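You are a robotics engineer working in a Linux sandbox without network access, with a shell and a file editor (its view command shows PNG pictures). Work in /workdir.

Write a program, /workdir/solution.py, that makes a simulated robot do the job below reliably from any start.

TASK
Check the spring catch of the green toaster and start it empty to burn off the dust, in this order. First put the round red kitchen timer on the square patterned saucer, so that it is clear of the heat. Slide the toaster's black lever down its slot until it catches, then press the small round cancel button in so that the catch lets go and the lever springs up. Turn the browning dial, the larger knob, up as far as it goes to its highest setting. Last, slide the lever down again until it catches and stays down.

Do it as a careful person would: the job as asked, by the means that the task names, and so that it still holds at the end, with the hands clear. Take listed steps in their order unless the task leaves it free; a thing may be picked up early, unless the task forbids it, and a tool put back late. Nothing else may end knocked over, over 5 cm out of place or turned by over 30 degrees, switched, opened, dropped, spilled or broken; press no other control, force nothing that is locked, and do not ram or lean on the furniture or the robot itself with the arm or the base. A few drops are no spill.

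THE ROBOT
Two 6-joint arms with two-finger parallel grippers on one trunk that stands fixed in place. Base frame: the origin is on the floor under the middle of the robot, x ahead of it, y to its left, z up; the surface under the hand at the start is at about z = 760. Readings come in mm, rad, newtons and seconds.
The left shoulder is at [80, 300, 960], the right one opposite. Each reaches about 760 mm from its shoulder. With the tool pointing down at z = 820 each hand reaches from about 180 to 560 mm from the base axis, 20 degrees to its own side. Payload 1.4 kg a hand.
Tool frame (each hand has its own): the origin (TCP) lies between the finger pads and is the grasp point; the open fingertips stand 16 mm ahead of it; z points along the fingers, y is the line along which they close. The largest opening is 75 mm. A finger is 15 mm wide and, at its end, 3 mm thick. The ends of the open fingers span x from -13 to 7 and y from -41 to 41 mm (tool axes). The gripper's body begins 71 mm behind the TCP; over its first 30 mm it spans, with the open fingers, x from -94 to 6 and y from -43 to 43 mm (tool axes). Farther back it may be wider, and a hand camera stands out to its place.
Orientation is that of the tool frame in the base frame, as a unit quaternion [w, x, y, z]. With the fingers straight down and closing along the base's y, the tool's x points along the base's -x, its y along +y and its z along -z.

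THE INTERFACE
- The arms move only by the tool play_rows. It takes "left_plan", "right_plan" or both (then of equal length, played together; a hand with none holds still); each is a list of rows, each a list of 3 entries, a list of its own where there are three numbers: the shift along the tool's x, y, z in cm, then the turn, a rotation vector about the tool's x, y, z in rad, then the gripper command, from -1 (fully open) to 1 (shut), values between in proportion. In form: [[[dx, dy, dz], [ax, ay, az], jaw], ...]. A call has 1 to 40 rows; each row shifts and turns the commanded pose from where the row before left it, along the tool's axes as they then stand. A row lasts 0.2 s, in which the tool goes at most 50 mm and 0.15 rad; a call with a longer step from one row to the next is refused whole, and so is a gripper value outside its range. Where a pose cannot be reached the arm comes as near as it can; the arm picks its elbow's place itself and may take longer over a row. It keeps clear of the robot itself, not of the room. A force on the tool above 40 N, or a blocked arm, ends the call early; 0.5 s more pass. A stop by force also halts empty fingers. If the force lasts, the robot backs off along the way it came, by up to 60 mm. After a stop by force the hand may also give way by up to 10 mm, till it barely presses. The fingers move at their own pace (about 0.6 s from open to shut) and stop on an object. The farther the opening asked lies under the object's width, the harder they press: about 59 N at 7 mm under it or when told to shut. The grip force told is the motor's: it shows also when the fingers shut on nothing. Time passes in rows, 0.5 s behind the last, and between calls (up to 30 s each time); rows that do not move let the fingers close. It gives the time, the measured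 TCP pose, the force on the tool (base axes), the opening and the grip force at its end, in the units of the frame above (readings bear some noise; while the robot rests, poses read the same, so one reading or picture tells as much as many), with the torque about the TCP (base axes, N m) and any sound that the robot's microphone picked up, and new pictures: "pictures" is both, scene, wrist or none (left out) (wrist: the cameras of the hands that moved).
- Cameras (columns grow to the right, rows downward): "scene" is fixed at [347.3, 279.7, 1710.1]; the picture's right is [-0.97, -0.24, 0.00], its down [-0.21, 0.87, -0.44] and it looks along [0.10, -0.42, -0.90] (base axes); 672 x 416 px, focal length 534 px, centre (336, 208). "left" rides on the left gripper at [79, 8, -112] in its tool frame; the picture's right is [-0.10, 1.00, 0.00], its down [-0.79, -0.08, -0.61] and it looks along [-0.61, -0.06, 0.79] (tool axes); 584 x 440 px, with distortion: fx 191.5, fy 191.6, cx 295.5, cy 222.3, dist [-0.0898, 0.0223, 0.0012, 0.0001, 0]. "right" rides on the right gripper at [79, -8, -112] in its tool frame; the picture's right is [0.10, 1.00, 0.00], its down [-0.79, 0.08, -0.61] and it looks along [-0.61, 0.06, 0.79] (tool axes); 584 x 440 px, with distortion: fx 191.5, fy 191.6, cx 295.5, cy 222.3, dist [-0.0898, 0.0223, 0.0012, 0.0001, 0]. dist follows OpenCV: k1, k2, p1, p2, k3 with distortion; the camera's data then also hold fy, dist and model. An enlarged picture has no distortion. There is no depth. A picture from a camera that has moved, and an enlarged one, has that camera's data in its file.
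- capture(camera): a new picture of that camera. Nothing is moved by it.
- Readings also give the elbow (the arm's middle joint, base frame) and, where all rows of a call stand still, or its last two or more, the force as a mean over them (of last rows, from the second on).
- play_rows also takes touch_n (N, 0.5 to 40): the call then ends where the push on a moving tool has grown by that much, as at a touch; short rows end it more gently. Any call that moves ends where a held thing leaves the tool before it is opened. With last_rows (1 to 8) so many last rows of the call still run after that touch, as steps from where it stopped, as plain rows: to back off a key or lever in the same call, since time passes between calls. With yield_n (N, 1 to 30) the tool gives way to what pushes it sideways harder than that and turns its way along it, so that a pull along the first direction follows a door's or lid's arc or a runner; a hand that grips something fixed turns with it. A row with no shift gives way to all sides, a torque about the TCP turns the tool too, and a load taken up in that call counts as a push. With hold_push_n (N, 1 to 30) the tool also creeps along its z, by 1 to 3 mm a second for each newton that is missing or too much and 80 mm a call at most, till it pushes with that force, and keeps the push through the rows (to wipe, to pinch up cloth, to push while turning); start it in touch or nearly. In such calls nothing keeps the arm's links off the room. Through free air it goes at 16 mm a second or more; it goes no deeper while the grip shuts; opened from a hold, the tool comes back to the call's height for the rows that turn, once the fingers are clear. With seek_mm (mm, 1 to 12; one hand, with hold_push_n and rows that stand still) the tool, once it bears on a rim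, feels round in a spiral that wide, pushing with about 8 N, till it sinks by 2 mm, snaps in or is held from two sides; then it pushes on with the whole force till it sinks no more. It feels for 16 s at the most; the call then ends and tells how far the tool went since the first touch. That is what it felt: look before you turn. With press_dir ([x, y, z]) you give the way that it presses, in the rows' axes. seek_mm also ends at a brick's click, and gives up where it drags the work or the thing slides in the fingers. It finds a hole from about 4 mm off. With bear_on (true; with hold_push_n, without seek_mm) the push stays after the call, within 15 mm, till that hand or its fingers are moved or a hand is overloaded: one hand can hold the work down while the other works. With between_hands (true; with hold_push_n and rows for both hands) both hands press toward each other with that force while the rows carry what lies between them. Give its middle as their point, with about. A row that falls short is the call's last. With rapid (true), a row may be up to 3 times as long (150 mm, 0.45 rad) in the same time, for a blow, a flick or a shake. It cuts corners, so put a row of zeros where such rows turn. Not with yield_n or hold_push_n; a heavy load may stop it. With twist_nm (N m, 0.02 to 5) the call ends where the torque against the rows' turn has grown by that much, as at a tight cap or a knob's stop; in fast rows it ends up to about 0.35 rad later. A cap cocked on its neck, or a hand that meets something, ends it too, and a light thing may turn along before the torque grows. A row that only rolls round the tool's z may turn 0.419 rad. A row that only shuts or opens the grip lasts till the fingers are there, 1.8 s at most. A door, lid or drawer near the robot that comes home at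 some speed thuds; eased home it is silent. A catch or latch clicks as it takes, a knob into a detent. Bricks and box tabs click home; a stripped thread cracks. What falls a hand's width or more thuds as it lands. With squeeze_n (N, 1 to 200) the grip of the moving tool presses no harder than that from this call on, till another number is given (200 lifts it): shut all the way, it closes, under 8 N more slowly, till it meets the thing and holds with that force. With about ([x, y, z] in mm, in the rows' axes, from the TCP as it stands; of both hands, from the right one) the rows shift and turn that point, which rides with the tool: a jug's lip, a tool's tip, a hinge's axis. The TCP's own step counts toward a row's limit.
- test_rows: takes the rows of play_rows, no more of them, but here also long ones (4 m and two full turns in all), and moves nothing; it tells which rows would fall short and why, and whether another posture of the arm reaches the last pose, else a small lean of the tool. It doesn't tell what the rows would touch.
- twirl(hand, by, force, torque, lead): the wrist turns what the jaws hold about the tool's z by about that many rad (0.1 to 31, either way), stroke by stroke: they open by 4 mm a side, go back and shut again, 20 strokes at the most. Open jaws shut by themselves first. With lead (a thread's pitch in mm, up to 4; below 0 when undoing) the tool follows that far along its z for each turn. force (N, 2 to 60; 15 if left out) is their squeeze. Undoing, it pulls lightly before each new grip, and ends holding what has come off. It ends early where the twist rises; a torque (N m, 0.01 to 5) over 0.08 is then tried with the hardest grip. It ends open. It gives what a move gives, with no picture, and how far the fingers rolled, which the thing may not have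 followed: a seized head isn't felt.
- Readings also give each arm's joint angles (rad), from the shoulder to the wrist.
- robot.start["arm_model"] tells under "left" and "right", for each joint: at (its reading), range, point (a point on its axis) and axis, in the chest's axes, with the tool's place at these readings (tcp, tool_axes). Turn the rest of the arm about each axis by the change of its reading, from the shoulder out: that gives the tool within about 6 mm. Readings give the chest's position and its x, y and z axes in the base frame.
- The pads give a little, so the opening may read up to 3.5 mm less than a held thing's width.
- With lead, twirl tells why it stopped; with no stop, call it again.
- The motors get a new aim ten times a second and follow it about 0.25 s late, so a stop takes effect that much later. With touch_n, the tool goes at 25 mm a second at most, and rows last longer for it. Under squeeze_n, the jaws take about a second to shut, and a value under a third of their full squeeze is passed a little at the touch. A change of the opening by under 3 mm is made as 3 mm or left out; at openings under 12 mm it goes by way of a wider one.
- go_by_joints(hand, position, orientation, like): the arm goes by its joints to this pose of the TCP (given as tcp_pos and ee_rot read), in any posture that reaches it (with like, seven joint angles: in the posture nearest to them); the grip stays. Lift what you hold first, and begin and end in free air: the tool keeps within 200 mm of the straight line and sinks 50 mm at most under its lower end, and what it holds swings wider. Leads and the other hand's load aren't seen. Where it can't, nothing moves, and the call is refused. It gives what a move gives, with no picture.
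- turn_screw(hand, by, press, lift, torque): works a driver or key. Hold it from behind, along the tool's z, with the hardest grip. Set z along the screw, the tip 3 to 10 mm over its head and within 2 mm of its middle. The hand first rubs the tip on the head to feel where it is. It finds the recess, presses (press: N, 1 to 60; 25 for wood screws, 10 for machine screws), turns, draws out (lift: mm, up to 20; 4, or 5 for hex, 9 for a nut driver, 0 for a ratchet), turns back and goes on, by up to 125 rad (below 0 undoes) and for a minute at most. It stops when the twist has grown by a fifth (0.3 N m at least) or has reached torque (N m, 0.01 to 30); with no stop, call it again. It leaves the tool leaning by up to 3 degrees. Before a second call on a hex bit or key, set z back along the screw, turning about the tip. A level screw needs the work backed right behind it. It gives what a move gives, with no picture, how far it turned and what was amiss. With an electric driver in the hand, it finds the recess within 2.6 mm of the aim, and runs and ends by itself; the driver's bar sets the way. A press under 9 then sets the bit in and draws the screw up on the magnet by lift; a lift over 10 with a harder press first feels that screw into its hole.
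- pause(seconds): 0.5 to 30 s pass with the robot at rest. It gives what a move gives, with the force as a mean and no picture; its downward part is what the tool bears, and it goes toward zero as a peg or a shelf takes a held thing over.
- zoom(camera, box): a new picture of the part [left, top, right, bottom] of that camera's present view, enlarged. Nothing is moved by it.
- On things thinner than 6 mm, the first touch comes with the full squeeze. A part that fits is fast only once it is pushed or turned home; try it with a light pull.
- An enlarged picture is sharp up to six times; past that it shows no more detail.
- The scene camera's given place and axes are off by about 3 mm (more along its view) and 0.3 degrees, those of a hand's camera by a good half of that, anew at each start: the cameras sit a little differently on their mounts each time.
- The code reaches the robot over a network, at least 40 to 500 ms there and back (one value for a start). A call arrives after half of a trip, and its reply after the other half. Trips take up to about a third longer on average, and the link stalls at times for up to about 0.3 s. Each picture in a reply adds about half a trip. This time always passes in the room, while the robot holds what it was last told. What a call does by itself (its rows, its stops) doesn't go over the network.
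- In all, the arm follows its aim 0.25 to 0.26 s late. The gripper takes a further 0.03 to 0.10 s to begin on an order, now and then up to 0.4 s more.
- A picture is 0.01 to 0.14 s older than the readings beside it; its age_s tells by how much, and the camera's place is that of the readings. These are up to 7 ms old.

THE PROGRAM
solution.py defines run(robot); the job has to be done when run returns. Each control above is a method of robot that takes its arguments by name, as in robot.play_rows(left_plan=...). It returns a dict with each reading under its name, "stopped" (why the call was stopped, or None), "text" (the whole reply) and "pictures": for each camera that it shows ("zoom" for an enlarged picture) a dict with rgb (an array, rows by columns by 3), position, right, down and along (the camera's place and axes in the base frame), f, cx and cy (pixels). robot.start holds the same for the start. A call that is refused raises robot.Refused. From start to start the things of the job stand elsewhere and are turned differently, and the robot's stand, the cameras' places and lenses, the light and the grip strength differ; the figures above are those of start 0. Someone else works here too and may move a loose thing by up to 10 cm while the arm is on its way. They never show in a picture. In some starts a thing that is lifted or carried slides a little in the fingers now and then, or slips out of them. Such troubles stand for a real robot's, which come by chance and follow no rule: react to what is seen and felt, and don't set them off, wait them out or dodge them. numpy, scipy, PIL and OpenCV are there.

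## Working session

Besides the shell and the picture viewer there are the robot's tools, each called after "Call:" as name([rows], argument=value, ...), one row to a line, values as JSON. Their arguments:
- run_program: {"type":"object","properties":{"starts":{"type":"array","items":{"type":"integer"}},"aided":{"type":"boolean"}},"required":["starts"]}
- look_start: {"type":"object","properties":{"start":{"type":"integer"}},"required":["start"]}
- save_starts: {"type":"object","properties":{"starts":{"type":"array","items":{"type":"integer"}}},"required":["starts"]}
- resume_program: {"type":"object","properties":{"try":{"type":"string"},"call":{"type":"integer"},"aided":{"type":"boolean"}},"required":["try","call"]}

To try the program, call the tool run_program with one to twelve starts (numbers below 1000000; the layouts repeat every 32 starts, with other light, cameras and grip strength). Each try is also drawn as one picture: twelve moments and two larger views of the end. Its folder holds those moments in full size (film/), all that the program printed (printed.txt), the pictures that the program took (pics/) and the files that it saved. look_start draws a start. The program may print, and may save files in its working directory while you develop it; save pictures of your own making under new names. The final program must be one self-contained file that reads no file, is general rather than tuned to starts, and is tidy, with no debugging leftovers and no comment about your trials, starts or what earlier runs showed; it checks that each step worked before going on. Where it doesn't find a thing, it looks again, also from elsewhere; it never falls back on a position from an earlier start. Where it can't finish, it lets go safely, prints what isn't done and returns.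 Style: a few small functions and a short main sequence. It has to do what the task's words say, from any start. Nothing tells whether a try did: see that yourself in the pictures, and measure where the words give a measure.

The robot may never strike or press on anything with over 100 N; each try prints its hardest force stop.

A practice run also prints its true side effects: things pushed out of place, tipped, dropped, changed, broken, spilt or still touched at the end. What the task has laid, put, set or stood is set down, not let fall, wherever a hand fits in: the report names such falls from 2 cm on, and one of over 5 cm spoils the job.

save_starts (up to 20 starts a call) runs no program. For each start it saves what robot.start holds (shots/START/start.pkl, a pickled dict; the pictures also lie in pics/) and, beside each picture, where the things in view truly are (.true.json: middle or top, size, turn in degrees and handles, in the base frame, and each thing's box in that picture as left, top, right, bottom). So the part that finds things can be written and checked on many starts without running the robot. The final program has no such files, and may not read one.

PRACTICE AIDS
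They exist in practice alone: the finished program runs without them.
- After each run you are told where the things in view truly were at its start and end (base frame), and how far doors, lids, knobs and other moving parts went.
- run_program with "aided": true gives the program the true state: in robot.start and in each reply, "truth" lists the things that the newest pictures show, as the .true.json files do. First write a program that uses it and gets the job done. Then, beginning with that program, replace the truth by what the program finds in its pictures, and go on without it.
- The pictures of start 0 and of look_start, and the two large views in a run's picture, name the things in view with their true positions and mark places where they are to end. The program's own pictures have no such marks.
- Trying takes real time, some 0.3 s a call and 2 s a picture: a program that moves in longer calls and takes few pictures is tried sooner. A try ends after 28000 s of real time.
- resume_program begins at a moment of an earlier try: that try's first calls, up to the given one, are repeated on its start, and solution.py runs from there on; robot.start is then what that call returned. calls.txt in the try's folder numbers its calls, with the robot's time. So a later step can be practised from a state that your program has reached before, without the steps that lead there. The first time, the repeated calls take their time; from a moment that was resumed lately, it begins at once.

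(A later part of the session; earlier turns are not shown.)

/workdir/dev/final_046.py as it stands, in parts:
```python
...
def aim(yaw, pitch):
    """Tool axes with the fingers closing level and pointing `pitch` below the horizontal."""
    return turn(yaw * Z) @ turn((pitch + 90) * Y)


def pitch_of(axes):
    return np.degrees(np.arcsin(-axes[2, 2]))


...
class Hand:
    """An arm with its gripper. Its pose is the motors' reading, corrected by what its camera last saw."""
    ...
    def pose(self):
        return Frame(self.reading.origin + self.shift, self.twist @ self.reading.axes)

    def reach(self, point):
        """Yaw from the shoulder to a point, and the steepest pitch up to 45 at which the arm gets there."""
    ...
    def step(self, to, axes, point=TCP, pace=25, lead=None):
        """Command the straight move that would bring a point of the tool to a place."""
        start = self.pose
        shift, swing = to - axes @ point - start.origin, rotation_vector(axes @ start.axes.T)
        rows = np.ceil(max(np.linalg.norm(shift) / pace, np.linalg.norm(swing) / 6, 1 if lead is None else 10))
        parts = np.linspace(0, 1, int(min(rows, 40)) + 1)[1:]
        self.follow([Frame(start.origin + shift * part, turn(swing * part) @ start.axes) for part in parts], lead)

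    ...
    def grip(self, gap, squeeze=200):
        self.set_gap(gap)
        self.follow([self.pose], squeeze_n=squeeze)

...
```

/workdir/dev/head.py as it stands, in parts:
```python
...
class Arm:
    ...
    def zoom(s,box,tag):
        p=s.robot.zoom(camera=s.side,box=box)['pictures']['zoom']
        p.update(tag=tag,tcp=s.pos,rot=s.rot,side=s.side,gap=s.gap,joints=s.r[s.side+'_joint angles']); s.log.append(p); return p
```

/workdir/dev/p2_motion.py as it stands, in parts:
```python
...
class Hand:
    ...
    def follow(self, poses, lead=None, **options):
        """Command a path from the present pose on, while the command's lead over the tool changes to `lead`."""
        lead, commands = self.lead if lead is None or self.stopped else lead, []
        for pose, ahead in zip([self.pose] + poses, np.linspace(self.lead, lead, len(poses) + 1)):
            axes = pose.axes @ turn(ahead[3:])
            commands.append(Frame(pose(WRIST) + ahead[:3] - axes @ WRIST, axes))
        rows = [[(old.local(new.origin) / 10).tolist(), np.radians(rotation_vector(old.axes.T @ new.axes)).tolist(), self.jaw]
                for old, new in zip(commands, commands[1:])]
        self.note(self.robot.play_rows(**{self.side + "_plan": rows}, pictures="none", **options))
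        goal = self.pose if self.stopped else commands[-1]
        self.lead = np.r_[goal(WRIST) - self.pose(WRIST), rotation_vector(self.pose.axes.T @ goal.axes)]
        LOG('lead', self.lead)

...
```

Call:
run_program(starts=[2014,2017,2022,2023,2024,2025,2026,2027,2028,2029,2030,2031])

```text
start 2014: the program ran to its end; ended at 260 s after 186 calls; force stops 0; side effects: none; picture: runs/047_start2014/film.png
truly, at the start (base frame, mm): kitchen timer middle [593.0, -80.0, 967.0], turned 91.0 degrees; square patterned saucer middle [604.0, 138.0, 768.0], turned 51.0 degrees; toaster lever middle [661.0, -80.0, 886.0], slid to -0.0 (shut 0.0, open 76.0); toaster cancel button middle [555.0, -50.0, 798.0], slid to -0.0 (shut 0.0, open 2.0); toaster browning dial middle [552.0, -110.0, 798.0], turned to 100.0 degrees (shut 0.0, open 250.0); red napkin middle [470.0, 350.0, 760.0], its own corners [[580.0, 240.0, 760.0], [580.0, 460.0, 760.0], [360.0, 460.0, 760.0], [360.0, 240.0, 760.0]], 100% lying open; green napkin middle [471.0, -551.0, 762.0], its own corners [[524.0, -605.0, 760.0], [525.0, -604.0, 761.0], [524.0, -603.0, 761.0], [521.0, -605.0, 762.0]], 26% lying open; dial middle [592.0, -81.0, 997.0], turned to 0.0 degrees (shut 0.0, open 355.0); toaster middle [692.0, -80.0, 855.0], turned -90.0 degrees; water jug middle [708.0, -523.0, 840.0], turned -70.0 degrees; pot of thyme middle [770.0, 340.0, 896.0], turned 77.0 degrees; table fork middle [481.0, -700.0, 761.0], turned 0.0 degrees
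truly, at the end (base frame, mm): kitchen timer middle [606.0, 140.0, 781.0], turned 102.0 degrees; square patterned saucer middle [604.0, 138.0, 768.0], turned 51.0 degrees; toaster lever middle [661.0, -80.0, 811.0], slid to 75.4 (shut 0.0, open 76.0); toaster cancel button middle [555.0, -49.0, 798.0], slid to -0.0 (shut 0.0, open 2.0); toaster browning dial middle [551.0, -109.0, 798.0], turned to 250.0 degrees (shut 0.0, open 250.0); red napkin middle [470.0, 350.0, 760.0], its own corners [[580.0, 240.0, 760.0], [580.0, 460.0, 760.0], [360.0, 460.0, 760.0], [360.0, 240.0, 760.0]], 100% lying open; dial middle [606.0, 140.0, 812.0], turned to 0.0 degrees (shut 0.0, open 355.0); green napkin middle [471.0, -551.0, 762.0], its own corners [[524.0, -605.0, 760.0], [525.0, -604.0, 761.0], [524.0, -603.0, 761.0], [521.0, -605.0, 762.0]], 26% lying open; pot of thyme middle [770.0, 340.0, 896.0], turned 77.0 degrees; toaster middle [692.0, -80.0, 855.0], turned -90.0 degrees; water jug middle [708.0, -523.0, 840.0], turned -70.0 degrees; table fork middle [481.0, -700.0, 761.0], turned 0.0 degrees
truly, parts that move: toaster lever slides from 0 (shut) to 76 (open) mm: -0 at the start, -0 to 75.9 on the way, 75.4 at the end; toaster cancel button slides from 0 (shut) to 2 (open) mm: -0 at the start, -0 to 1.8 on the way, -0 at the end; toaster browning dial turns from 0 (shut) to 250 (open) degrees: 100 at the start, 100 to 250 on the way, 250 at the end; dial turns from 0 (shut) to 355 (open) degrees: 0 at the start, 0 to 0 on the way, 0 at the end

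start 2017: the program ran to its end; ended at 204 s after 174 calls; force stops 0; side effects: none; picture: runs/047_start2017/film.png
truly, at the start (base frame, mm): kitchen timer middle [643.0, -130.0, 967.0], turned 91.0 degrees; square patterned saucer middle [649.0, 94.0, 768.0], turned -33.0 degrees; toaster lever middle [711.0, -130.0, 886.0], slid to -0.0 (shut 0.0, open 76.0); toaster cancel button middle [605.0, -100.0, 798.0], slid to -0.0 (shut 0.0, open 2.0); toaster browning dial middle [602.0, -160.0, 798.0], turned to 100.0 degrees (shut 0.0, open 250.0); red napkin middle [520.0, 300.0, 760.0], its own corners [[630.0, 190.0, 760.0], [630.0, 410.0, 760.0], [410.0, 410.0, 760.0], [410.0, 190.0, 760.0]], 100% lying open; dial middle [642.0, -131.0, 997.0], turned to 0.0 degrees (shut 0.0, open 355.0); green napkin middle [521.0, -601.0, 762.0], its own corners [[574.0, -655.0, 760.0], [575.0, -654.0, 761.0], [574.0, -653.0, 761.0], [571.0, -655.0, 762.0]], 26% lying open; toaster middle [742.0, -130.0, 855.0], turned -90.0 degrees; pot of thyme middle [820.0, 290.0, 896.0], turned 77.0 degrees; water jug middle [758.0, -573.0, 840.0], turned -70.0 degrees
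truly, at the end (base frame, mm): kitchen timer middle [654.0, 99.0, 781.0], turned 103.0 degrees; square patterned saucer middle [649.0, 94.0, 768.0], turned -33.0 degrees; toaster lever middle [711.0, -129.0, 811.0], slid to 75.4 (shut 0.0, open 76.0); toaster cancel button middle [605.0, -99.0, 798.0], slid to -0.0 (shut 0.0, open 2.0); toaster browning dial middle [601.0, -159.0, 798.0], turned to 250.0 degrees (shut 0.0, open 250.0); red napkin middle [520.0, 300.0, 760.0], its own corners [[630.0, 190.0, 760.0], [630.0, 410.0, 760.0], [410.0, 410.0, 760.0], [410.0, 190.0, 760.0]], 100% lying open; dial middle [654.0, 99.0, 812.0], turned to 0.1 degrees (shut 0.0, open 355.0); green napkin middle [521.0, -601.0, 762.0], its own corners [[574.0, -655.0, 760.0], [575.0, -654.0, 761.0], [574.0, -653.0, 761.0], [571.0, -655.0, 762.0]], 26% lying open; toaster middle [742.0, -130.0, 855.0], turned -90.0 degrees; pot of thyme middle [820.0, 290.0, 896.0], turned 77.0 degrees
truly, parts that move: toaster lever slides from 0 (shut) to 76 (open) mm: -0 at the start, -0 to 76 on the way, 75.4 at the end; toaster cancel button slides from 0 (shut) to 2 (open) mm: -0 at the start, -0 to 2 on the way, -0 at the end; toaster browning dial turns from 0 (shut) to 250 (open) degrees: 100 at the start, 100 to 250 on the way, 250 at the end; dial turns from 0 (shut) to 355 (open) degrees: 0 at the start, 0 to 0.1 on the way, 0.1 at the end

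start 2022: the program ran to its end; ended at 236 s after 175 calls; force stops 0; side effects: none; picture: runs/047_start2022/film.png
truly, at the start (base frame, mm): kitchen timer middle [643.0, -130.0, 967.0], turned 91.0 degrees; square patterned saucer middle [596.0, 68.0, 768.0], turned -126.0 degrees; toaster lever middle [711.0, -130.0, 886.0], slid to -0.0 (shut 0.0, open 76.0); toaster cancel button middle [605.0, -100.0, 798.0], slid to -0.0 (shut 0.0, open 2.0); toaster browning dial middle [602.0, -160.0, 798.0], turned to 100.0 degrees (shut 0.0, open 250.0); red napkin middle [520.0, 300.0, 760.0], its own corners [[630.0, 190.0, 760.0], [630.0, 410.0, 760.0], [410.0, 410.0, 760.0], [410.0, 190.0, 760.0]], 100% lying open; dial middle [642.0, -131.0, 997.0], turned to 0.0 degrees (shut 0.0, open 355.0); green napkin middle [521.0, -601.0, 762.0], its own corners [[574.0, -655.0, 760.0], [575.0, -654.0, 761.0], [574.0, -653.0, 761.0], [571.0, -655.0, 762.0]], 26% lying open; toaster middle [742.0, -130.0, 855.0], turned -90.0 degrees; pot of thyme middle [820.0, 290.0, 896.0], turned 77.0 degrees; water jug middle [758.0, -573.0, 840.0], turned -70.0 degrees
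truly, at the end (base frame, mm): kitchen timer middle [600.0, 69.0, 781.0], turned 123.0 degrees; square patterned saucer middle [596.0, 68.0, 768.0], turned -126.0 degrees; toaster lever middle [711.0, -130.0, 811.0], slid to 75.4 (shut 0.0, open 76.0); toaster cancel button middle [605.0, -99.0, 798.0], slid to -0.0 (shut 0.0, open 2.0); toaster browning dial middle [601.0, -159.0, 798.0], turned to 250.0 degrees (shut 0.0, open 250.0); red napkin middle [520.0, 300.0, 760.0], its own corners [[630.0, 190.0, 760.0], [630.0, 410.0, 760.0], [410.0, 410.0, 760.0], [410.0, 190.0, 760.0]], 100% lying open; dial middle [600.0, 69.0, 812.0], turned to 0.5 degrees (shut 0.0, open 355.0); green napkin middle [521.0, -601.0, 762.0], its own corners [[574.0, -655.0, 760.0], [575.0, -654.0, 761.0], [574.0, -653.0, 761.0], [571.0, -655.0, 762.0]], 26% lying open; toaster middle [742.0, -130.0, 855.0], turned -90.0 degrees; pot of thyme middle [820.0, 290.0, 896.0], turned 77.0 degrees
truly, parts that move: toaster lever slides from 0 (shut) to 76 (open) mm: -0 at the start, -0 to 76 on the way, 75.4 at the end; toaster cancel button slides from 0 (shut) to 2 (open) mm: -0 at the start, -0 to 2 on the way, -0 at the end; toaster browning dial turns from 0 (shut) to 250 (open) degrees: 100 at the start, 100 to 250 on the way, 250 at the end; dial turns from 0 (shut) to 355 (open) degrees: 0 at the start, 0 to 0.5 on the way, 0.5 at the end

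start 2023: the program ran to its end; ended at 196 s after 181 calls; force stops 0; side effects: none; picture: runs/047_start2023/film.png
truly, at the start (base frame, mm): kitchen timer middle [643.0, -130.0, 967.0], turned 91.0 degrees; square patterned saucer middle [702.0, 54.0, 768.0], turned 98.0 degrees; toaster lever middle [711.0, -130.0, 886.0], slid to -0.0 (shut 0.0, open 76.0); toaster cancel button middle [605.0, -100.0, 798.0], slid to -0.0 (shut 0.0, open 2.0); toaster browning dial middle [602.0, -160.0, 798.0], turned to 100.0 degrees (shut 0.0, open 250.0); red napkin middle [520.0, 300.0, 760.0], its own corners [[630.0, 190.0, 760.0], [630.0, 410.0, 760.0], [410.0, 410.0, 760.0], [410.0, 190.0, 760.0]], 100% lying open; dial middle [642.0, -131.0, 997.0], turned to 0.0 degrees (shut 0.0, open 355.0); green napkin middle [521.0, -601.0, 762.0], its own corners [[574.0, -655.0, 760.0], [575.0, -654.0, 761.0], [574.0, -653.0, 761.0], [571.0, -655.0, 762.0]], 26% lying open; toaster middle [742.0, -130.0, 855.0], turned -90.0 degrees; pot of thyme middle [820.0, 290.0, 896.0], turned 77.0 degrees; water jug middle [758.0, -573.0, 840.0], turned -70.0 degrees
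truly, at the end (base frame, mm): kitchen timer middle [700.0, 54.0, 781.0], turned 103.0 degrees; square patterned saucer middle [702.0, 54.0, 768.0], turned 98.0 degrees; toaster lever middle [711.0, -129.0, 811.0], slid to 75.4 (shut 0.0, open 76.0); toaster cancel button middle [605.0, -99.0, 798.0], slid to -0.0 (shut 0.0, open 2.0); toaster browning dial middle [601.0, -159.0, 798.0], turned to 250.0 degrees (shut 0.0, open 250.0); red napkin middle [520.0, 300.0, 760.0], its own corners [[630.0, 190.0, 760.0], [630.0, 410.0, 760.0], [410.0, 410.0, 760.0], [410.0, 190.0, 760.0]], 100% lying open; green napkin middle [521.0, -601.0, 762.0], its own corners [[574.0, -655.0, 760.0], [575.0, -654.0, 761.0], [574.0, -653.0, 761.0], [571.0, -655.0, 762.0]], 26% lying open; toaster middle [742.0, -129.0, 855.0], turned -90.0 degrees; dial middle [700.0, 54.0, 812.0], turned to 0.3 degrees (shut 0.0, open 355.0); pot of thyme middle [820.0, 290.0, 896.0], turned 77.0 degrees; water jug middle [758.0, -573.0, 840.0], turned -70.0 degrees
truly, parts that move: toaster lever slides from 0 (shut) to 76 (open) mm: -0 at the start, -0 to 76 on the way, 75.4 at the end; toaster cancel button slides from 0 (shut) to 2 (open) mm: -0 at the start, -0 to 2 on the way, -0 at the end; toaster browning dial turns from 0 (shut) to 250 (open) degrees: 100 at the start, 100 to 250 on the way, 250 at the end; dial turns from 0 (shut) to 355 (open) degrees: 0 at the start, 0 to 0.3 on the way, 0.3 at the end

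start 2024: the program ran to its end; ended at 53 s after 35 calls; force stops 0; side effects: timer tipped; timer was dropped, not set down; kitchen timer was let fall 22 cm into its place; picture: runs/047_start2024/film.png
truly, at the start (base frame, mm): kitchen timer middle [643.0, -130.0, 967.0], turned 91.0 degrees; square patterned saucer middle [602.0, 110.0, 768.0], turned -165.0 degrees; toaster lever middle [711.0, -130.0, 886.0], slid to -0.0 (shut 0.0, open 76.0); toaster cancel button middle [605.0, -100.0, 798.0], slid to -0.0 (shut 0.0, open 2.0); toaster browning dial middle [602.0, -160.0, 798.0], turned to 100.0 degrees (shut 0.0, open 250.0); red napkin middle [520.0, 300.0, 760.0], its own corners [[630.0, 190.0, 760.0], [630.0, 410.0, 760.0], [410.0, 410.0, 760.0], [410.0, 190.0, 760.0]], 100% lying open; dial middle [642.0, -131.0, 997.0], turned to 0.0 degrees (shut 0.0, open 355.0); green napkin middle [521.0, -601.0, 762.0], its own corners [[574.0, -655.0, 760.0], [575.0, -654.0, 761.0], [574.0, -653.0, 761.0], [571.0, -655.0, 762.0]], 26% lying open; toaster middle [742.0, -130.0, 855.0], turned -90.0 degrees; pot of thyme middle [820.0, 290.0, 896.0], turned 77.0 degrees; water jug middle [758.0, -573.0, 840.0], turned -70.0 degrees
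truly, at the end (base frame, mm): kitchen timer middle [532.0, -27.0, 791.0], turned 95.0 degrees; square patterned saucer middle [602.0, 110.0, 768.0], turned -165.0 degrees; toaster lever middle [711.0, -130.0, 886.0], slid to -0.0 (shut 0.0, open 76.0); toaster cancel button middle [605.0, -100.0, 798.0], slid to -0.0 (shut 0.0, open 2.0); toaster browning dial middle [602.0, -160.0, 798.0], turned to 100.0 degrees (shut 0.0, open 250.0); red napkin middle [520.0, 300.0, 760.0], its own corners [[630.0, 190.0, 760.0], [630.0, 410.0, 760.0], [410.0, 410.0, 760.0], [410.0, 190.0, 760.0]], 100% lying open; green napkin middle [521.0, -601.0, 762.0], its own corners [[574.0, -655.0, 760.0], [575.0, -654.0, 761.0], [574.0, -653.0, 761.0], [571.0, -655.0, 762.0]], 26% lying open; dial middle [562.0, -24.0, 791.0], turned to 0.0 degrees (shut 0.0, open 355.0); toaster middle [742.0, -130.0, 855.0], turned -90.0 degrees; pot of thyme middle [820.0, 290.0, 896.0], turned 77.0 degrees; water jug middle [758.0, -573.0, 840.0], turned -70.0 degrees
truly, parts that move: toaster lever slides from 0 (shut) to 76 (open) mm: -0 at the start, -0 to -0 on the way, -0 at the end; toaster cancel button slides from 0 (shut) to 2 (open) mm: -0 at the start, -0 to -0 on the way, -0 at the end; toaster browning dial turns from 0 (shut) to 250 (open) degrees: 100 at the start, 100 to 100 on the way, 100 at the end; dial turns from 0 (shut) to 355 (open) degrees: 0 at the start, 0 to 0 on the way, 0 at the end
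Stopped: the timer was not found. Not done: put the timer on the saucer, try the catch, press the cancel button, turn the dial up, start the toaster, take the hands away, see that the timer is still on the saucer

start 2025: the program ran to its end; ended at 220 s after 185 calls; force stops 0; side effects: none; picture: runs/047_start2025/film.png
truly, at the start (base frame, mm): kitchen timer middle [593.0, -80.0, 967.0], turned 91.0 degrees; square patterned saucer middle [577.0, 96.0, 768.0], turned 99.0 degrees; toaster lever middle [661.0, -80.0, 886.0], slid to -0.0 (shut 0.0, open 76.0); toaster cancel button middle [555.0, -50.0, 798.0], slid to -0.0 (shut 0.0, open 2.0); toaster browning dial middle [552.0, -110.0, 798.0], turned to 100.0 degrees (shut 0.0, open 250.0); red napkin middle [470.0, 350.0, 760.0], its own corners [[580.0, 240.0, 760.0], [580.0, 460.0, 760.0], [360.0, 460.0, 760.0], [360.0, 240.0, 760.0]], 100% lying open; green napkin middle [471.0, -551.0, 762.0], its own corners [[524.0, -605.0, 760.0], [525.0, -604.0, 761.0], [524.0, -603.0, 761.0], [521.0, -605.0, 762.0]], 26% lying open; dial middle [592.0, -81.0, 997.0], turned to 0.0 degrees (shut 0.0, open 355.0); toaster middle [692.0, -80.0, 855.0], turned -90.0 degrees; water jug middle [708.0, -523.0, 840.0], turned -70.0 degrees; pot of thyme middle [770.0, 340.0, 896.0], turned 77.0 degrees; table fork middle [481.0, -700.0, 761.0], turned 0.0 degrees
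truly, at the end (base frame, mm): kitchen timer middle [576.0, 95.0, 781.0], turned 109.0 degrees; square patterned saucer middle [577.0, 96.0, 768.0], turned 99.0 degrees; toaster lever middle [661.0, -79.0, 811.0], slid to 75.4 (shut 0.0, open 76.0); toaster cancel button middle [555.0, -48.0, 798.0], slid to -0.0 (shut 0.0, open 2.0); toaster browning dial middle [551.0, -108.0, 798.0], turned to 250.0 degrees (shut 0.0, open 250.0); red napkin middle [470.0, 350.0, 760.0], its own corners [[580.0, 240.0, 760.0], [580.0, 460.0, 760.0], [360.0, 460.0, 760.0], [360.0, 240.0, 760.0]], 100% lying open; dial middle [576.0, 95.0, 812.0], turned to 0.1 degrees (shut 0.0, open 355.0); green napkin middle [471.0, -551.0, 762.0], its own corners [[524.0, -605.0, 760.0], [525.0, -604.0, 761.0], [524.0, -603.0, 761.0], [521.0, -605.0, 762.0]], 26% lying open; pot of thyme middle [770.0, 340.0, 896.0], turned 77.0 degrees; toaster middle [692.0, -79.0, 855.0], turned -90.0 degrees; water jug middle [708.0, -523.0, 840.0], turned -70.0 degrees; table fork middle [481.0, -700.0, 761.0], turned 0.0 degrees
truly, parts that move: toaster lever slides from 0 (shut) to 76 (open) mm: -0 at the start, -0 to 76 on the way, 75.4 at the end; toaster cancel button slides from 0 (shut) to 2 (open) mm: -0 at the start, -0 to 2 on the way, -0 at the end; toaster browning dial turns from 0 (shut) to 250 (open) degrees: 100 at the start, 99.9 to 250 on the way, 250 at the end; dial turns from 0 (shut) to 355 (open) degrees: 0 at the start, 0 to 0.1 on the way, 0.1 at the end

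start 2026: the program ran to its end; ended at 297 s after 216 calls; force stops 0; side effects: none; picture: runs/047_start2026/film.png
truly, at the start (base frame, mm): kitchen timer middle [593.0, -80.0, 967.0], turned 91.0 degrees; square patterned saucer middle [657.0, 152.0, 768.0], turned -171.0 degrees; toaster lever middle [661.0, -80.0, 886.0], slid to -0.0 (shut 0.0, open 76.0); toaster cancel button middle [555.0, -50.0, 798.0], slid to -0.0 (shut 0.0, open 2.0); toaster browning dial middle [552.0, -110.0, 798.0], turned to 100.0 degrees (shut 0.0, open 250.0); red napkin middle [470.0, 350.0, 760.0], its own corners [[580.0, 240.0, 760.0], [580.0, 460.0, 760.0], [360.0, 460.0, 760.0], [360.0, 240.0, 760.0]], 100% lying open; green napkin middle [471.0, -551.0, 762.0], its own corners [[524.0, -605.0, 760.0], [525.0, -604.0, 761.0], [524.0, -603.0, 761.0], [521.0, -605.0, 762.0]], 26% lying open; dial middle [592.0, -81.0, 997.0], turned to 0.0 degrees (shut 0.0, open 355.0); toaster middle [692.0, -80.0, 855.0], turned -90.0 degrees; water jug middle [708.0, -523.0, 840.0], turned -70.0 degrees; pot of thyme middle [770.0, 340.0, 896.0], turned 77.0 degrees; table fork middle [481.0, -700.0, 761.0], turned 0.0 degrees
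truly, at the end (base frame, mm): kitchen timer middle [662.0, 154.0, 781.0], turned 115.0 degrees; square patterned saucer middle [657.0, 152.0, 768.0], turned -171.0 degrees; toaster lever middle [661.0, -80.0, 811.0], slid to 75.4 (shut 0.0, open 76.0); toaster cancel button middle [555.0, -49.0, 798.0], slid to -0.0 (shut 0.0, open 2.0); toaster browning dial middle [551.0, -109.0, 798.0], turned to 250.0 degrees (shut 0.0, open 250.0); red napkin middle [470.0, 350.0, 760.0], its own corners [[580.0, 240.0, 760.0], [580.0, 460.0, 760.0], [360.0, 460.0, 760.0], [360.0, 240.0, 760.0]], 100% lying open; green napkin middle [471.0, -551.0, 762.0], its own corners [[524.0, -605.0, 760.0], [525.0, -604.0, 761.0], [524.0, -603.0, 761.0], [521.0, -605.0, 762.0]], 26% lying open; dial middle [662.0, 154.0, 812.0], turned to 0.0 degrees (shut 0.0, open 355.0); pot of thyme middle [770.0, 340.0, 896.0], turned 77.0 degrees; toaster middle [692.0, -80.0, 855.0], turned -90.0 degrees; water jug middle [708.0, -523.0, 840.0], turned -70.0 degrees; table fork middle [481.0, -700.0, 761.0], turned 0.0 degrees
truly, parts that move: toaster lever slides from 0 (shut) to 76 (open) mm: -0 at the start, -0 to 75.8 on the way, 75.4 at the end; toaster cancel button slides from 0 (shut) to 2 (open) mm: -0 at the start, -0 to 2 on the way, -0 at the end; toaster browning dial turns from 0 (shut) to 250 (open) degrees: 100 at the start, 100 to 250 on the way, 250 at the end; dial turns from 0 (shut) to 355 (open) degrees: 0 at the start, 0 to 0 on the way, 0 at the end

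start 2027: the program ran to its end; ended at 265 s after 192 calls; force stops 0; side effects: none; picture: runs/047_start2027/film.png
truly, at the start (base frame, mm): kitchen timer middle [593.0, -80.0, 967.0], turned 91.0 degrees; square patterned saucer middle [651.0, 148.0, 768.0], turned -10.0 degrees; toaster lever middle [661.0, -80.0, 886.0], slid to -0.0 (shut 0.0, open 76.0); toaster cancel button middle [555.0, -50.0, 798.0], slid to -0.0 (shut 0.0, open 2.0); toaster browning dial middle [552.0, -110.0, 798.0], turned to 100.0 degrees (shut 0.0, open 250.0); red napkin middle [470.0, 350.0, 760.0], its own corners [[580.0, 240.0, 760.0], [580.0, 460.0, 760.0], [360.0, 460.0, 760.0], [360.0, 240.0, 760.0]], 100% lying open; green napkin middle [471.0, -551.0, 762.0], its own corners [[524.0, -605.0, 760.0], [525.0, -604.0, 761.0], [524.0, -603.0, 761.0], [521.0, -605.0, 762.0]], 26% lying open; dial middle [592.0, -81.0, 997.0], turned to 0.0 degrees (shut 0.0, open 355.0); toaster middle [692.0, -80.0, 855.0], turned -90.0 degrees; water jug middle [708.0, -523.0, 840.0], turned -70.0 degrees; pot of thyme middle [770.0, 340.0, 896.0], turned 77.0 degrees; table fork middle [481.0, -700.0, 761.0], turned 0.0 degrees
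truly, at the end (base frame, mm): kitchen timer middle [655.0, 146.0, 781.0], turned 116.0 degrees; square patterned saucer middle [651.0, 148.0, 768.0], turned -10.0 degrees; toaster lever middle [661.0, -80.0, 811.0], slid to 75.4 (shut 0.0, open 76.0); toaster cancel button middle [555.0, -49.0, 798.0], slid to -0.0 (shut 0.0, open 2.0); toaster browning dial middle [551.0, -109.0, 798.0], turned to 250.0 degrees (shut 0.0, open 250.0); red napkin middle [470.0, 350.0, 760.0], its own corners [[580.0, 240.0, 760.0], [580.0, 460.0, 760.0], [360.0, 460.0, 760.0], [360.0, 240.0, 760.0]], 100% lying open; green napkin middle [471.0, -551.0, 762.0], its own corners [[524.0, -605.0, 760.0], [525.0, -604.0, 761.0], [524.0, -603.0, 761.0], [521.0, -605.0, 762.0]], 26% lying open; dial middle [655.0, 146.0, 812.0], turned to 0.0 degrees (shut 0.0, open 355.0); pot of thyme middle [770.0, 340.0, 896.0], turned 77.0 degrees; water jug middle [708.0, -523.0, 840.0], turned -70.0 degrees; toaster middle [692.0, -80.0, 855.0], turned -90.0 degrees; table fork middle [481.0, -700.0, 761.0], turned 0.0 degrees
truly, parts that move: toaster lever slides from 0 (shut) to 76 (open) mm: -0 at the start, -0 to 75.7 on the way, 75.4 at the end; toaster cancel button slides from 0 (shut) to 2 (open) mm: -0 at the start, -0 to 2 on the way, -0 at the end; toaster browning dial turns from 0 (shut) to 250 (open) degrees: 100 at the start, 100 to 250 on the way, 250 at the end; dial turns from 0 (shut) to 355 (open) degrees: 0 at the start, 0 to 0 on the way, 0 at the end

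start 2028: the program ran to its end; ended at 247 s after 185 calls; force stops 0; side effects: none; picture: runs/047_start2028/film.png
truly, at the start (base frame, mm): kitchen timer middle [593.0, -80.0, 967.0], turned 91.0 degrees; square patterned saucer middle [679.0, 150.0, 768.0], turned 73.0 degrees; toaster lever middle [661.0, -80.0, 886.0], slid to -0.0 (shut 0.0, open 76.0); toaster cancel button middle [555.0, -50.0, 798.0], slid to -0.0 (shut 0.0, open 2.0); toaster browning dial middle [552.0, -110.0, 798.0], turned to 100.0 degrees (shut 0.0, open 250.0); red napkin middle [470.0, 350.0, 760.0], its own corners [[580.0, 240.0, 760.0], [580.0, 460.0, 760.0], [360.0, 460.0, 760.0], [360.0, 240.0, 760.0]], 100% lying open; green napkin middle [471.0, -551.0, 762.0], its own corners [[524.0, -605.0, 760.0], [525.0, -604.0, 761.0], [524.0, -603.0, 761.0], [521.0, -605.0, 762.0]], 26% lying open; dial middle [592.0, -81.0, 997.0], turned to 0.0 degrees (shut 0.0, open 355.0); toaster middle [692.0, -80.0, 855.0], turned -90.0 degrees; water jug middle [708.0, -523.0, 840.0], turned -70.0 degrees; pot of thyme middle [770.0, 340.0, 896.0], turned 77.0 degrees; table fork middle [481.0, -700.0, 761.0], turned 0.0 degrees
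truly, at the end (base frame, mm): kitchen timer middle [684.0, 147.0, 781.0], turned 115.0 degrees; square patterned saucer middle [679.0, 150.0, 768.0], turned 73.0 degrees; toaster lever middle [661.0, -79.0, 811.0], slid to 75.4 (shut 0.0, open 76.0); toaster cancel button middle [555.0, -48.0, 798.0], slid to -0.0 (shut 0.0, open 2.0); toaster browning dial middle [551.0, -108.0, 798.0], turned to 250.0 degrees (shut 0.0, open 250.0); red napkin middle [470.0, 350.0, 760.0], its own corners [[580.0, 240.0, 760.0], [580.0, 460.0, 760.0], [360.0, 460.0, 760.0], [360.0, 240.0, 760.0]], 100% lying open; green napkin middle [471.0, -551.0, 762.0], its own corners [[524.0, -605.0, 760.0], [525.0, -604.0, 761.0], [524.0, -603.0, 761.0], [521.0, -605.0, 762.0]], 26% lying open; dial middle [684.0, 147.0, 812.0], turned to 0.0 degrees (shut 0.0, open 355.0); water jug middle [708.0, -523.0, 840.0], turned -70.0 degrees; toaster middle [692.0, -79.0, 855.0], turned -90.0 degrees; pot of thyme middle [770.0, 340.0, 896.0], turned 77.0 degrees; table fork middle [481.0, -700.0, 761.0], turned 0.0 degrees
truly, parts that move: toaster lever slides from 0 (shut) to 76 (open) mm: -0 at the start, -0 to 75.9 on the way, 75.4 at the end; toaster cancel button slides from 0 (shut) to 2 (open) mm: -0 at the start, -0 to 2 on the way, -0 at the end; toaster browning dial turns from 0 (shut) to 250 (open) degrees: 100 at the start, 100 to 250 on the way, 250 at the end; dial turns from 0 (shut) to 355 (open) degrees: 0 at the start, 0 to 0 on the way, 0 at the end

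start 2029: the program ran to its end; ended at 210 s after 170 calls; force stops 0; side effects: none; picture: runs/047_start2029/film.png
truly, at the start (base frame, mm): kitchen timer middle [593.0, -130.0, 967.0], turned 91.0 degrees; square patterned saucer middle [571.0, 41.0, 768.0], turned 85.0 degrees; toaster lever middle [661.0, -130.0, 886.0], slid to -0.0 (shut 0.0, open 76.0); toaster cancel button middle [555.0, -100.0, 798.0], slid to -0.0 (shut 0.0, open 2.0); toaster browning dial middle [552.0, -160.0, 798.0], turned to 100.0 degrees (shut 0.0, open 250.0); red napkin middle [470.0, 300.0, 760.0], its own corners [[580.0, 190.0, 760.0], [580.0, 410.0, 760.0], [360.0, 410.0, 760.0], [360.0, 190.0, 760.0]], 100% lying open; dial middle [592.0, -131.0, 997.0], turned to 0.0 degrees (shut 0.0, open 355.0); green napkin middle [471.0, -601.0, 762.0], its own corners [[524.0, -655.0, 760.0], [525.0, -654.0, 761.0], [524.0, -653.0, 761.0], [521.0, -655.0, 762.0]], 26% lying open; toaster middle [692.0, -130.0, 855.0], turned -90.0 degrees; pot of thyme middle [770.0, 290.0, 896.0], turned 77.0 degrees; water jug middle [708.0, -573.0, 840.0], turned -70.0 degrees
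truly, at the end (base frame, mm): kitchen timer middle [572.0, 38.0, 781.0], turned 104.0 degrees; square patterned saucer middle [571.0, 41.0, 768.0], turned 85.0 degrees; toaster lever middle [661.0, -130.0, 811.0], slid to 75.4 (shut 0.0, open 76.0); toaster cancel button middle [555.0, -100.0, 798.0], slid to -0.0 (shut 0.0, open 2.0); toaster browning dial middle [551.0, -159.0, 798.0], turned to 250.0 degrees (shut 0.0, open 250.0); red napkin middle [470.0, 300.0, 760.0], its own corners [[580.0, 190.0, 760.0], [580.0, 410.0, 760.0], [360.0, 410.0, 760.0], [360.0, 190.0, 760.0]], 100% lying open; dial middle [572.0, 38.0, 812.0], turned to 0.1 degrees (shut 0.0, open 355.0); green napkin middle [471.0, -601.0, 762.0], its own corners [[524.0, -655.0, 760.0], [525.0, -654.0, 761.0], [524.0, -653.0, 761.0], [521.0, -655.0, 762.0]], 26% lying open; toaster middle [692.0, -130.0, 855.0], turned -90.0 degrees; pot of thyme middle [770.0, 290.0, 896.0], turned 77.0 degrees; water jug middle [708.0, -573.0, 840.0], turned -70.0 degrees
truly, parts that move: toaster lever slides from 0 (shut) to 76 (open) mm: -0 at the start, -0 to 76 on the way, 75.4 at the end; toaster cancel button slides from 0 (shut) to 2 (open) mm: -0 at the start, -0 to 2 on the way, -0 at the end; toaster browning dial turns from 0 (shut) to 250 (open) degrees: 100 at the start, 100 to 250 on the way, 250 at the end; dial turns from 0 (shut) to 355 (open) degrees: 0 at the start, 0 to 0.1 on the way, 0.1 at the end

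start 2030: the program ran to its end; ended at 254 s after 196 calls; force stops 0; side effects: none; picture: runs/047_start2030/film.png
truly, at the start (base frame, mm): kitchen timer middle [643.0, -80.0, 967.0], turned 91.0 degrees; square patterned saucer middle [718.0, 112.0, 768.0], turned 63.0 degrees; toaster lever middle [711.0, -80.0, 886.0], slid to -0.0 (shut 0.0, open 76.0); toaster cancel button middle [605.0, -50.0, 798.0], slid to -0.0 (shut 0.0, open 2.0); toaster browning dial middle [602.0, -110.0, 798.0], turned to 100.0 degrees (shut 0.0, open 250.0); red napkin middle [520.0, 350.0, 760.0], its own corners [[630.0, 240.0, 760.0], [630.0, 460.0, 760.0], [410.0, 460.0, 760.0], [410.0, 240.0, 760.0]], 100% lying open; green napkin middle [521.0, -551.0, 762.0], its own corners [[574.0, -605.0, 760.0], [575.0, -604.0, 761.0], [574.0, -603.0, 761.0], [571.0, -605.0, 762.0]], 26% lying open; dial middle [642.0, -81.0, 997.0], turned to 0.0 degrees (shut 0.0, open 355.0); toaster middle [742.0, -80.0, 855.0], turned -90.0 degrees; water jug middle [758.0, -523.0, 840.0], turned -70.0 degrees; pot of thyme middle [820.0, 340.0, 896.0], turned 77.0 degrees; table fork middle [531.0, -700.0, 761.0], turned 0.0 degrees
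truly, at the end (base frame, mm): kitchen timer middle [720.0, 118.0, 781.0], turned 106.0 degrees; square patterned saucer middle [718.0, 112.0, 768.0], turned 63.0 degrees; toaster lever middle [711.0, -79.0, 811.0], slid to 75.4 (shut 0.0, open 76.0); toaster cancel button middle [605.0, -49.0, 798.0], slid to -0.0 (shut 0.0, open 2.0); toaster browning dial middle [601.0, -109.0, 798.0], turned to 250.0 degrees (shut 0.0, open 250.0); red napkin middle [520.0, 350.0, 760.0], its own corners [[630.0, 240.0, 760.0], [630.0, 460.0, 760.0], [410.0, 460.0, 760.0], [410.0, 240.0, 760.0]], 100% lying open; green napkin middle [521.0, -551.0, 762.0], its own corners [[574.0, -605.0, 760.0], [575.0, -604.0, 761.0], [574.0, -603.0, 761.0], [571.0, -605.0, 762.0]], 26% lying open; dial middle [720.0, 118.0, 812.0], turned to 0.0 degrees (shut 0.0, open 355.0); toaster middle [742.0, -79.0, 855.0], turned -90.0 degrees; pot of thyme middle [820.0, 340.0, 896.0], turned 77.0 degrees; water jug middle [758.0, -523.0, 840.0], turned -70.0 degrees; table fork middle [531.0, -700.0, 761.0], turned 0.0 degrees
truly, parts that move: toaster lever slides from 0 (shut) to 76 (open) mm: -0 at the start, -0 to 75.9 on the way, 75.4 at the end; toaster cancel button slides from 0 (shut) to 2 (open) mm: -0 at the start, -0 to 2 on the way, -0 at the end; toaster browning dial turns from 0 (shut) to 250 (open) degrees: 100 at the start, 100 to 250 on the way, 250 at the end; dial turns from 0 (shut) to 355 (open) degrees: 0 at the start, 0 to 0 on the way, 0 at the end

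start 2031: the program ran to its end; ended at 195 s after 181 calls; force stops 0; side effects: none; picture: runs/047_start2031/film.png
truly, at the start (base frame, mm): kitchen timer middle [593.0, -130.0, 967.0], turned 91.0 degrees; square patterned saucer middle [609.0, 85.0, 768.0], turned 86.0 degrees; toaster lever middle [661.0, -130.0, 886.0], slid to -0.0 (shut 0.0, open 76.0); toaster cancel button middle [555.0, -100.0, 798.0], slid to -0.0 (shut 0.0, open 2.0); toaster browning dial middle [552.0, -160.0, 798.0], turned to 100.0 degrees (shut 0.0, open 250.0); red napkin middle [470.0, 300.0, 760.0], its own corners [[580.0, 190.0, 760.0], [580.0, 410.0, 760.0], [360.0, 410.0, 760.0], [360.0, 190.0, 760.0]], 100% lying open; dial middle [592.0, -131.0, 997.0], turned to 0.0 degrees (shut 0.0, open 355.0); green napkin middle [471.0, -601.0, 762.0], its own corners [[524.0, -655.0, 760.0], [525.0, -654.0, 761.0], [524.0, -653.0, 761.0], [521.0, -655.0, 762.0]], 26% lying open; toaster middle [692.0, -130.0, 855.0], turned -90.0 degrees; pot of thyme middle [770.0, 290.0, 896.0], turned 77.0 degrees; water jug middle [708.0, -573.0, 840.0], turned -70.0 degrees
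truly, at the end (base frame, mm): kitchen timer middle [603.0, 88.0, 781.0], turned 107.0 degrees; square patterned saucer middle [609.0, 85.0, 768.0], turned 86.0 degrees; toaster lever middle [661.0, -130.0, 811.0], slid to 75.4 (shut 0.0, open 76.0); toaster cancel button middle [555.0, -100.0, 798.0], slid to -0.0 (shut 0.0, open 2.0); toaster browning dial middle [551.0, -160.0, 798.0], turned to 250.0 degrees (shut 0.0, open 250.0); red napkin middle [470.0, 300.0, 760.0], its own corners [[580.0, 190.0, 760.0], [580.0, 410.0, 760.0], [360.0, 410.0, 760.0], [360.0, 190.0, 760.0]], 100% lying open; dial middle [603.0, 88.0, 812.0], turned to 0.0 degrees (shut 0.0, open 355.0); green napkin middle [471.0, -601.0, 762.0], its own corners [[524.0, -655.0, 760.0], [525.0, -654.0, 761.0], [524.0, -653.0, 761.0], [521.0, -655.0, 762.0]], 26% lying open; toaster middle [692.0, -130.0, 855.0], turned -90.0 degrees; pot of thyme middle [770.0, 290.0, 896.0], turned 77.0 degrees; water jug middle [708.0, -573.0, 840.0], turned -70.0 degrees
truly, parts that move: toaster lever slides from 0 (shut) to 76 (open) mm: -0 at the start, -0 to 76 on the way, 75.4 at the end; toaster cancel button slides from 0 (shut) to 2 (open) mm: -0 at the start, -0 to 2 on the way, -0 at the end; toaster browning dial turns from 0 (shut) to 250 (open) degrees: 100 at the start, 100 to 250 on the way, 250 at the end; dial turns from 0 (shut) to 355 (open) degrees: 0 at the start, 0 to 0 on the way, 0 at the end
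```

```bash
cd /workdir && cat runs/047_start2024/calls.txt | tr '\n' ';' | sed 's/play_rows/p/g; s/ s / /g'; echo; ls runs/047_start2024/pics | grep png | tr '\n' ' '; ls runs/047_start2024/film | tr '\n' ' '
python3 - <<'E'
from PIL import Image
im=Image.open('runs/047_start2024/film.png'); print(im.size)
im.crop((0,0,1280,600)).save('dev/f2024.png')
E
```

```text
1 0.1 zoom;2 0.2 zoom;3 0.3 capture;4 0.4 capture;5 4.6 p;6 4.7 zoom;7 6.2 p;8 6.3 zoom;9 7.6 p;10 8.3 p;11 9.1 p;12 9.9 p;13 10.6 p;14 11.8 p;15 12.9 p;16 14.2 p;17 15.9 p;18 17.5 p;19 19.4 p;20 20.5 p;21 21.3 p;22 22.9 p;23 26.7 p;24 26.8 capture;25 26.9 capture;26 32.3 p;27 32.3 zoom;28 33.1 p;29 34.7 p;30 39.9 p;31 45.1 p;32 45.1 zoom;33 46.0 p;34 47.5 p;35 52.7 p;
000_left.png 000_right.png 000_scene.png 001_zoom.png 002_zoom.png 003_scene.png 004_scene.png 006_zoom.png 009_zoom.png 028_scene.png 029_scene.png 032_zoom.png 039_zoom.png 00_0s.png 01_0s.png 02_0s.png 03_12s.png 04_17s.png 05_23s.png 06_27s.png 07_27s.png 08_32s.png 09_45s.png 10_53s.png 11_53s.png (1280, 1000)
```

View /workdir/dev/f2024.png

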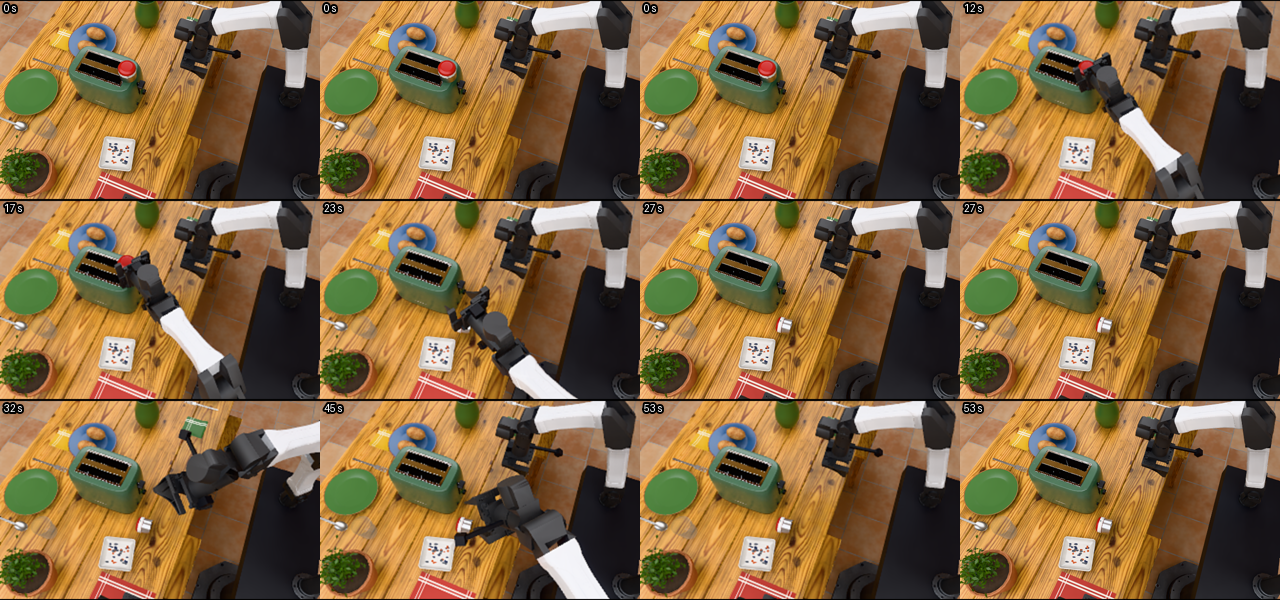

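```bash
cd /workdir && cat > solution.py <<'E'
def run(robot):
    s = robot.start
    print(s["clock"], s["left_tcp_pos"], s["left_contact_force"], s["left_finger_gap"], s["left_grasp_force"], s.get("stopped"))
    print([l for l in s["text"].split("\n") if not l.startswith(("left", "right", "chest", "clock"))])
    r = robot.zoom(camera="left", box=[165, 50, 425, 300])
    print([t for t in r.get("truth", []) if t["name"] == "kitchen timer"])
E
```

```text
(no output)
```

Call:
resume_program(try="047_start2024", call=18, aided=true)

```text
start 2024: the program ran to its end; ended at 18 s after 1 calls; force stops 0; side effects: timer is still touched; timer/top is still touched; picture: runs/048_start2024/film.png
truly, at the start (base frame, mm): kitchen timer middle [643.0, -130.0, 967.0], turned 91.0 degrees; square patterned saucer middle [602.0, 110.0, 768.0], turned -165.0 degrees; toaster lever middle [711.0, -130.0, 886.0], slid to -0.0 (shut 0.0, open 76.0); toaster cancel button middle [605.0, -100.0, 798.0], slid to -0.0 (shut 0.0, open 2.0); toaster browning dial middle [602.0, -160.0, 798.0], turned to 100.0 degrees (shut 0.0, open 250.0); red napkin middle [520.0, 300.0, 760.0], its own corners [[630.0, 190.0, 760.0], [630.0, 410.0, 760.0], [410.0, 410.0, 760.0], [410.0, 190.0, 760.0]], 100% lying open; dial middle [642.0, -131.0, 997.0], turned to 0.0 degrees (shut 0.0, open 355.0); green napkin middle [521.0, -601.0, 762.0], its own corners [[574.0, -655.0, 760.0], [575.0, -654.0, 761.0], [574.0, -653.0, 761.0], [571.0, -655.0, 762.0]], 26% lying open; toaster middle [742.0, -130.0, 855.0], turned -90.0 degrees; pot of thyme middle [820.0, 290.0, 896.0], turned 77.0 degrees; water jug middle [758.0, -573.0, 840.0], turned -70.0 degrees
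truly, at the end (base frame, mm): kitchen timer middle [640.0, -131.0, 1000.0], turned 91.0 degrees; square patterned saucer middle [602.0, 110.0, 768.0], turned -165.0 degrees; toaster lever middle [711.0, -130.0, 886.0], slid to -0.0 (shut 0.0, open 76.0); toaster cancel button middle [605.0, -100.0, 798.0], slid to -0.0 (shut 0.0, open 2.0); toaster browning dial middle [602.0, -160.0, 798.0], turned to 100.0 degrees (shut 0.0, open 250.0); dial middle [637.0, -130.0, 1031.0], turned to 0.0 degrees (shut 0.0, open 355.0); toaster middle [742.0, -130.0, 855.0], turned -90.0 degrees; green napkin middle [521.0, -601.0, 762.0], its own corners [[574.0, -655.0, 760.0], [575.0, -654.0, 761.0], [574.0, -653.0, 761.0], [571.0, -655.0, 762.0]], 26% lying open; bread roll middle [940.0, -285.0, 788.0]; tumbler middle [890.0, 130.0, 806.0], turned -38.0 degrees; earthenware plate middle [940.0, -330.0, 770.0], turned 149.0 degrees; water jug middle [758.0, -573.0, 840.0], turned -70.0 degrees; bread roll middle [940.0, -370.0, 788.0]
truly, parts that move: toaster lever slides from 0 (shut) to 76 (open) mm: -0 at the start, -0 to -0 on the way, -0 at the end; toaster cancel button slides from 0 (shut) to 2 (open) mm: -0 at the start, -0 to -0 on the way, -0 at the end; toaster browning dial turns from 0 (shut) to 250 (open) degrees: 100 at the start, 100 to 100 on the way, 100 at the end; dial turns from 0 (shut) to 355 (open) degrees: 0 at the start, 0 to 0 on the way, 0 at the end
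17.5 [647.3, -130.0, 1006.3] [0.6, -0.6, -3.7] 61.0 33.7 None
[]
[{'name': 'kitchen timer', 'centre': [640.0, -131.0, 1000.0], 'size': [62.0, 62.0, 34.0], 'yaw': 91.0, 'tilt': 5, 'foot_top_z': [980.0, 1021.0]}]
```

Call:
resume_program(try="047_start2024", call=19, aided=true)

```text
start 2024: the program ran to its end; ended at 19 s after 1 calls; force stops 0; side effects: timer tipped; timer was dropped, not set down; kitchen timer was let fall 22 cm into its place; picture: runs/049_start2024/film.png
truly, at the start (base frame, mm): kitchen timer middle [643.0, -130.0, 967.0], turned 91.0 degrees; square patterned saucer middle [602.0, 110.0, 768.0], turned -165.0 degrees; toaster lever middle [711.0, -130.0, 886.0], slid to -0.0 (shut 0.0, open 76.0); toaster cancel button middle [605.0, -100.0, 798.0], slid to -0.0 (shut 0.0, open 2.0); toaster browning dial middle [602.0, -160.0, 798.0], turned to 100.0 degrees (shut 0.0, open 250.0); red napkin middle [520.0, 300.0, 760.0], its own corners [[630.0, 190.0, 760.0], [630.0, 410.0, 760.0], [410.0, 410.0, 760.0], [410.0, 190.0, 760.0]], 100% lying open; dial middle [642.0, -131.0, 997.0], turned to 0.0 degrees (shut 0.0, open 355.0); green napkin middle [521.0, -601.0, 762.0], its own corners [[574.0, -655.0, 760.0], [575.0, -654.0, 761.0], [574.0, -653.0, 761.0], [571.0, -655.0, 762.0]], 26% lying open; toaster middle [742.0, -130.0, 855.0], turned -90.0 degrees; pot of thyme middle [820.0, 290.0, 896.0], turned 77.0 degrees; water jug middle [758.0, -573.0, 840.0], turned -70.0 degrees
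truly, at the end (base frame, mm): kitchen timer middle [532.0, -27.0, 791.0], turned 95.0 degrees; square patterned saucer middle [602.0, 110.0, 768.0], turned -165.0 degrees; toaster lever middle [711.0, -130.0, 886.0], slid to -0.0 (shut 0.0, open 76.0); dial middle [562.0, -24.0, 791.0], turned to 0.0 degrees (shut 0.0, open 355.0); toaster middle [742.0, -130.0, 855.0], turned -90.0 degrees; green napkin middle [521.0, -601.0, 762.0], its own corners [[574.0, -655.0, 760.0], [575.0, -654.0, 761.0], [574.0, -653.0, 761.0], [571.0, -655.0, 762.0]], 26% lying open; tumbler middle [890.0, 130.0, 806.0], turned -38.0 degrees; water jug middle [758.0, -573.0, 840.0], turned -70.0 degrees; pot of thyme middle [820.0, 290.0, 896.0], turned 77.0 degrees
truly, parts that move: toaster lever slides from 0 (shut) to 76 (open) mm: -0 at the start, -0 to -0 on the way, -0 at the end; toaster cancel button slides from 0 (shut) to 2 (open) mm: -0 at the start, -0 to -0 on the way, -0 at the end; toaster browning dial turns from 0 (shut) to 250 (open) degrees: 100 at the start, 100 to 100 on the way, 100 at the end; dial turns from 0 (shut) to 355 (open) degrees: 0 at the start, 0 to 0 on the way, 0 at the end
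19.4 [604.0, -39.8, 1047.3] [1.4, -0.8, -0.4] 25.3 0.0 stopped in row 5 (left hand): the held thing left the tool; the commanded pose is now the measured one
['heard: thud', 'stopped in row 5 (left hand): the held thing left the tool; the commanded pose is now the measured one']
[{'name': 'kitchen timer', 'centre': [532.0, -27.0, 791.0], 'size': [62.0, 62.0, 34.0], 'yaw': 95.0, 'tilt': 90, 'foot_top_z': [747.0, 835.0]}]
```

```bash
cd /workdir && cp dev/final_046.py solution.py && python3 - <<'E'
from PIL import Image
import glob
fs=[sorted(glob.glob(f'runs/{r}_start2024/pics/*_zoom.png'))[-1] for r in('048','049')]
ims=[Image.open(f).convert('RGB').rotate(180).resize((480,364)) for f in fs]
s=Image.new('RGB',(960,364)); [s.paste(i,(480*k,0)) for k,i in enumerate(ims)]; s.save('dev/g2024.png'); print(fs)
E
```

```text
['runs/048_start2024/pics/023_zoom.png', 'runs/049_start2024/pics/024_zoom.png']
```

View /workdir/dev/g2024.png

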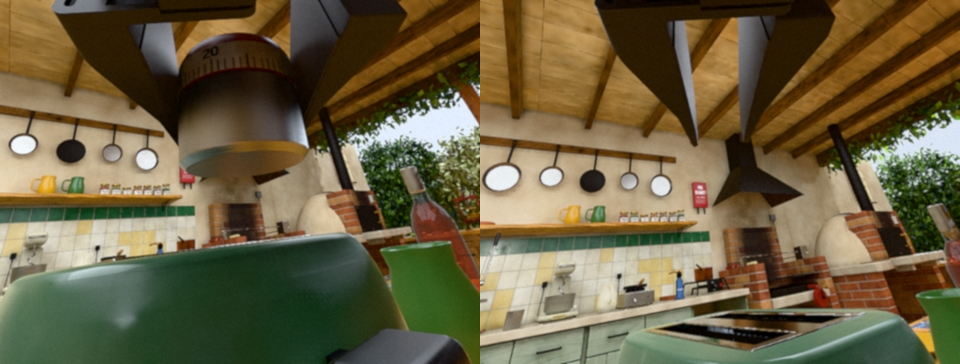

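```bash
cd /workdir && cat > dev/e11.py <<'E'


def run(robot):
    hand = Hand(robot, "left")
    hand.jaw = 1
    hand.grip(0, SQUEEZE)
    pitch = pitch_of(hand.pose.axes)
    to = np.array([560.0, 130, hand.pose.origin[2]])
    hand.step(to, aim(hand.reach(to)[0], pitch))
    r = robot.pause(seconds=0.5)
    print("squeeze", SQUEEZE, hand.stopped, r["left_tcp_pos"], r["left_finger_gap"], r["left_grasp_force"])
E
(cat dev/final_046.py dev/e11.py; echo "SQUEEZE = 200") > solution.py
```

```text
(no output)
```

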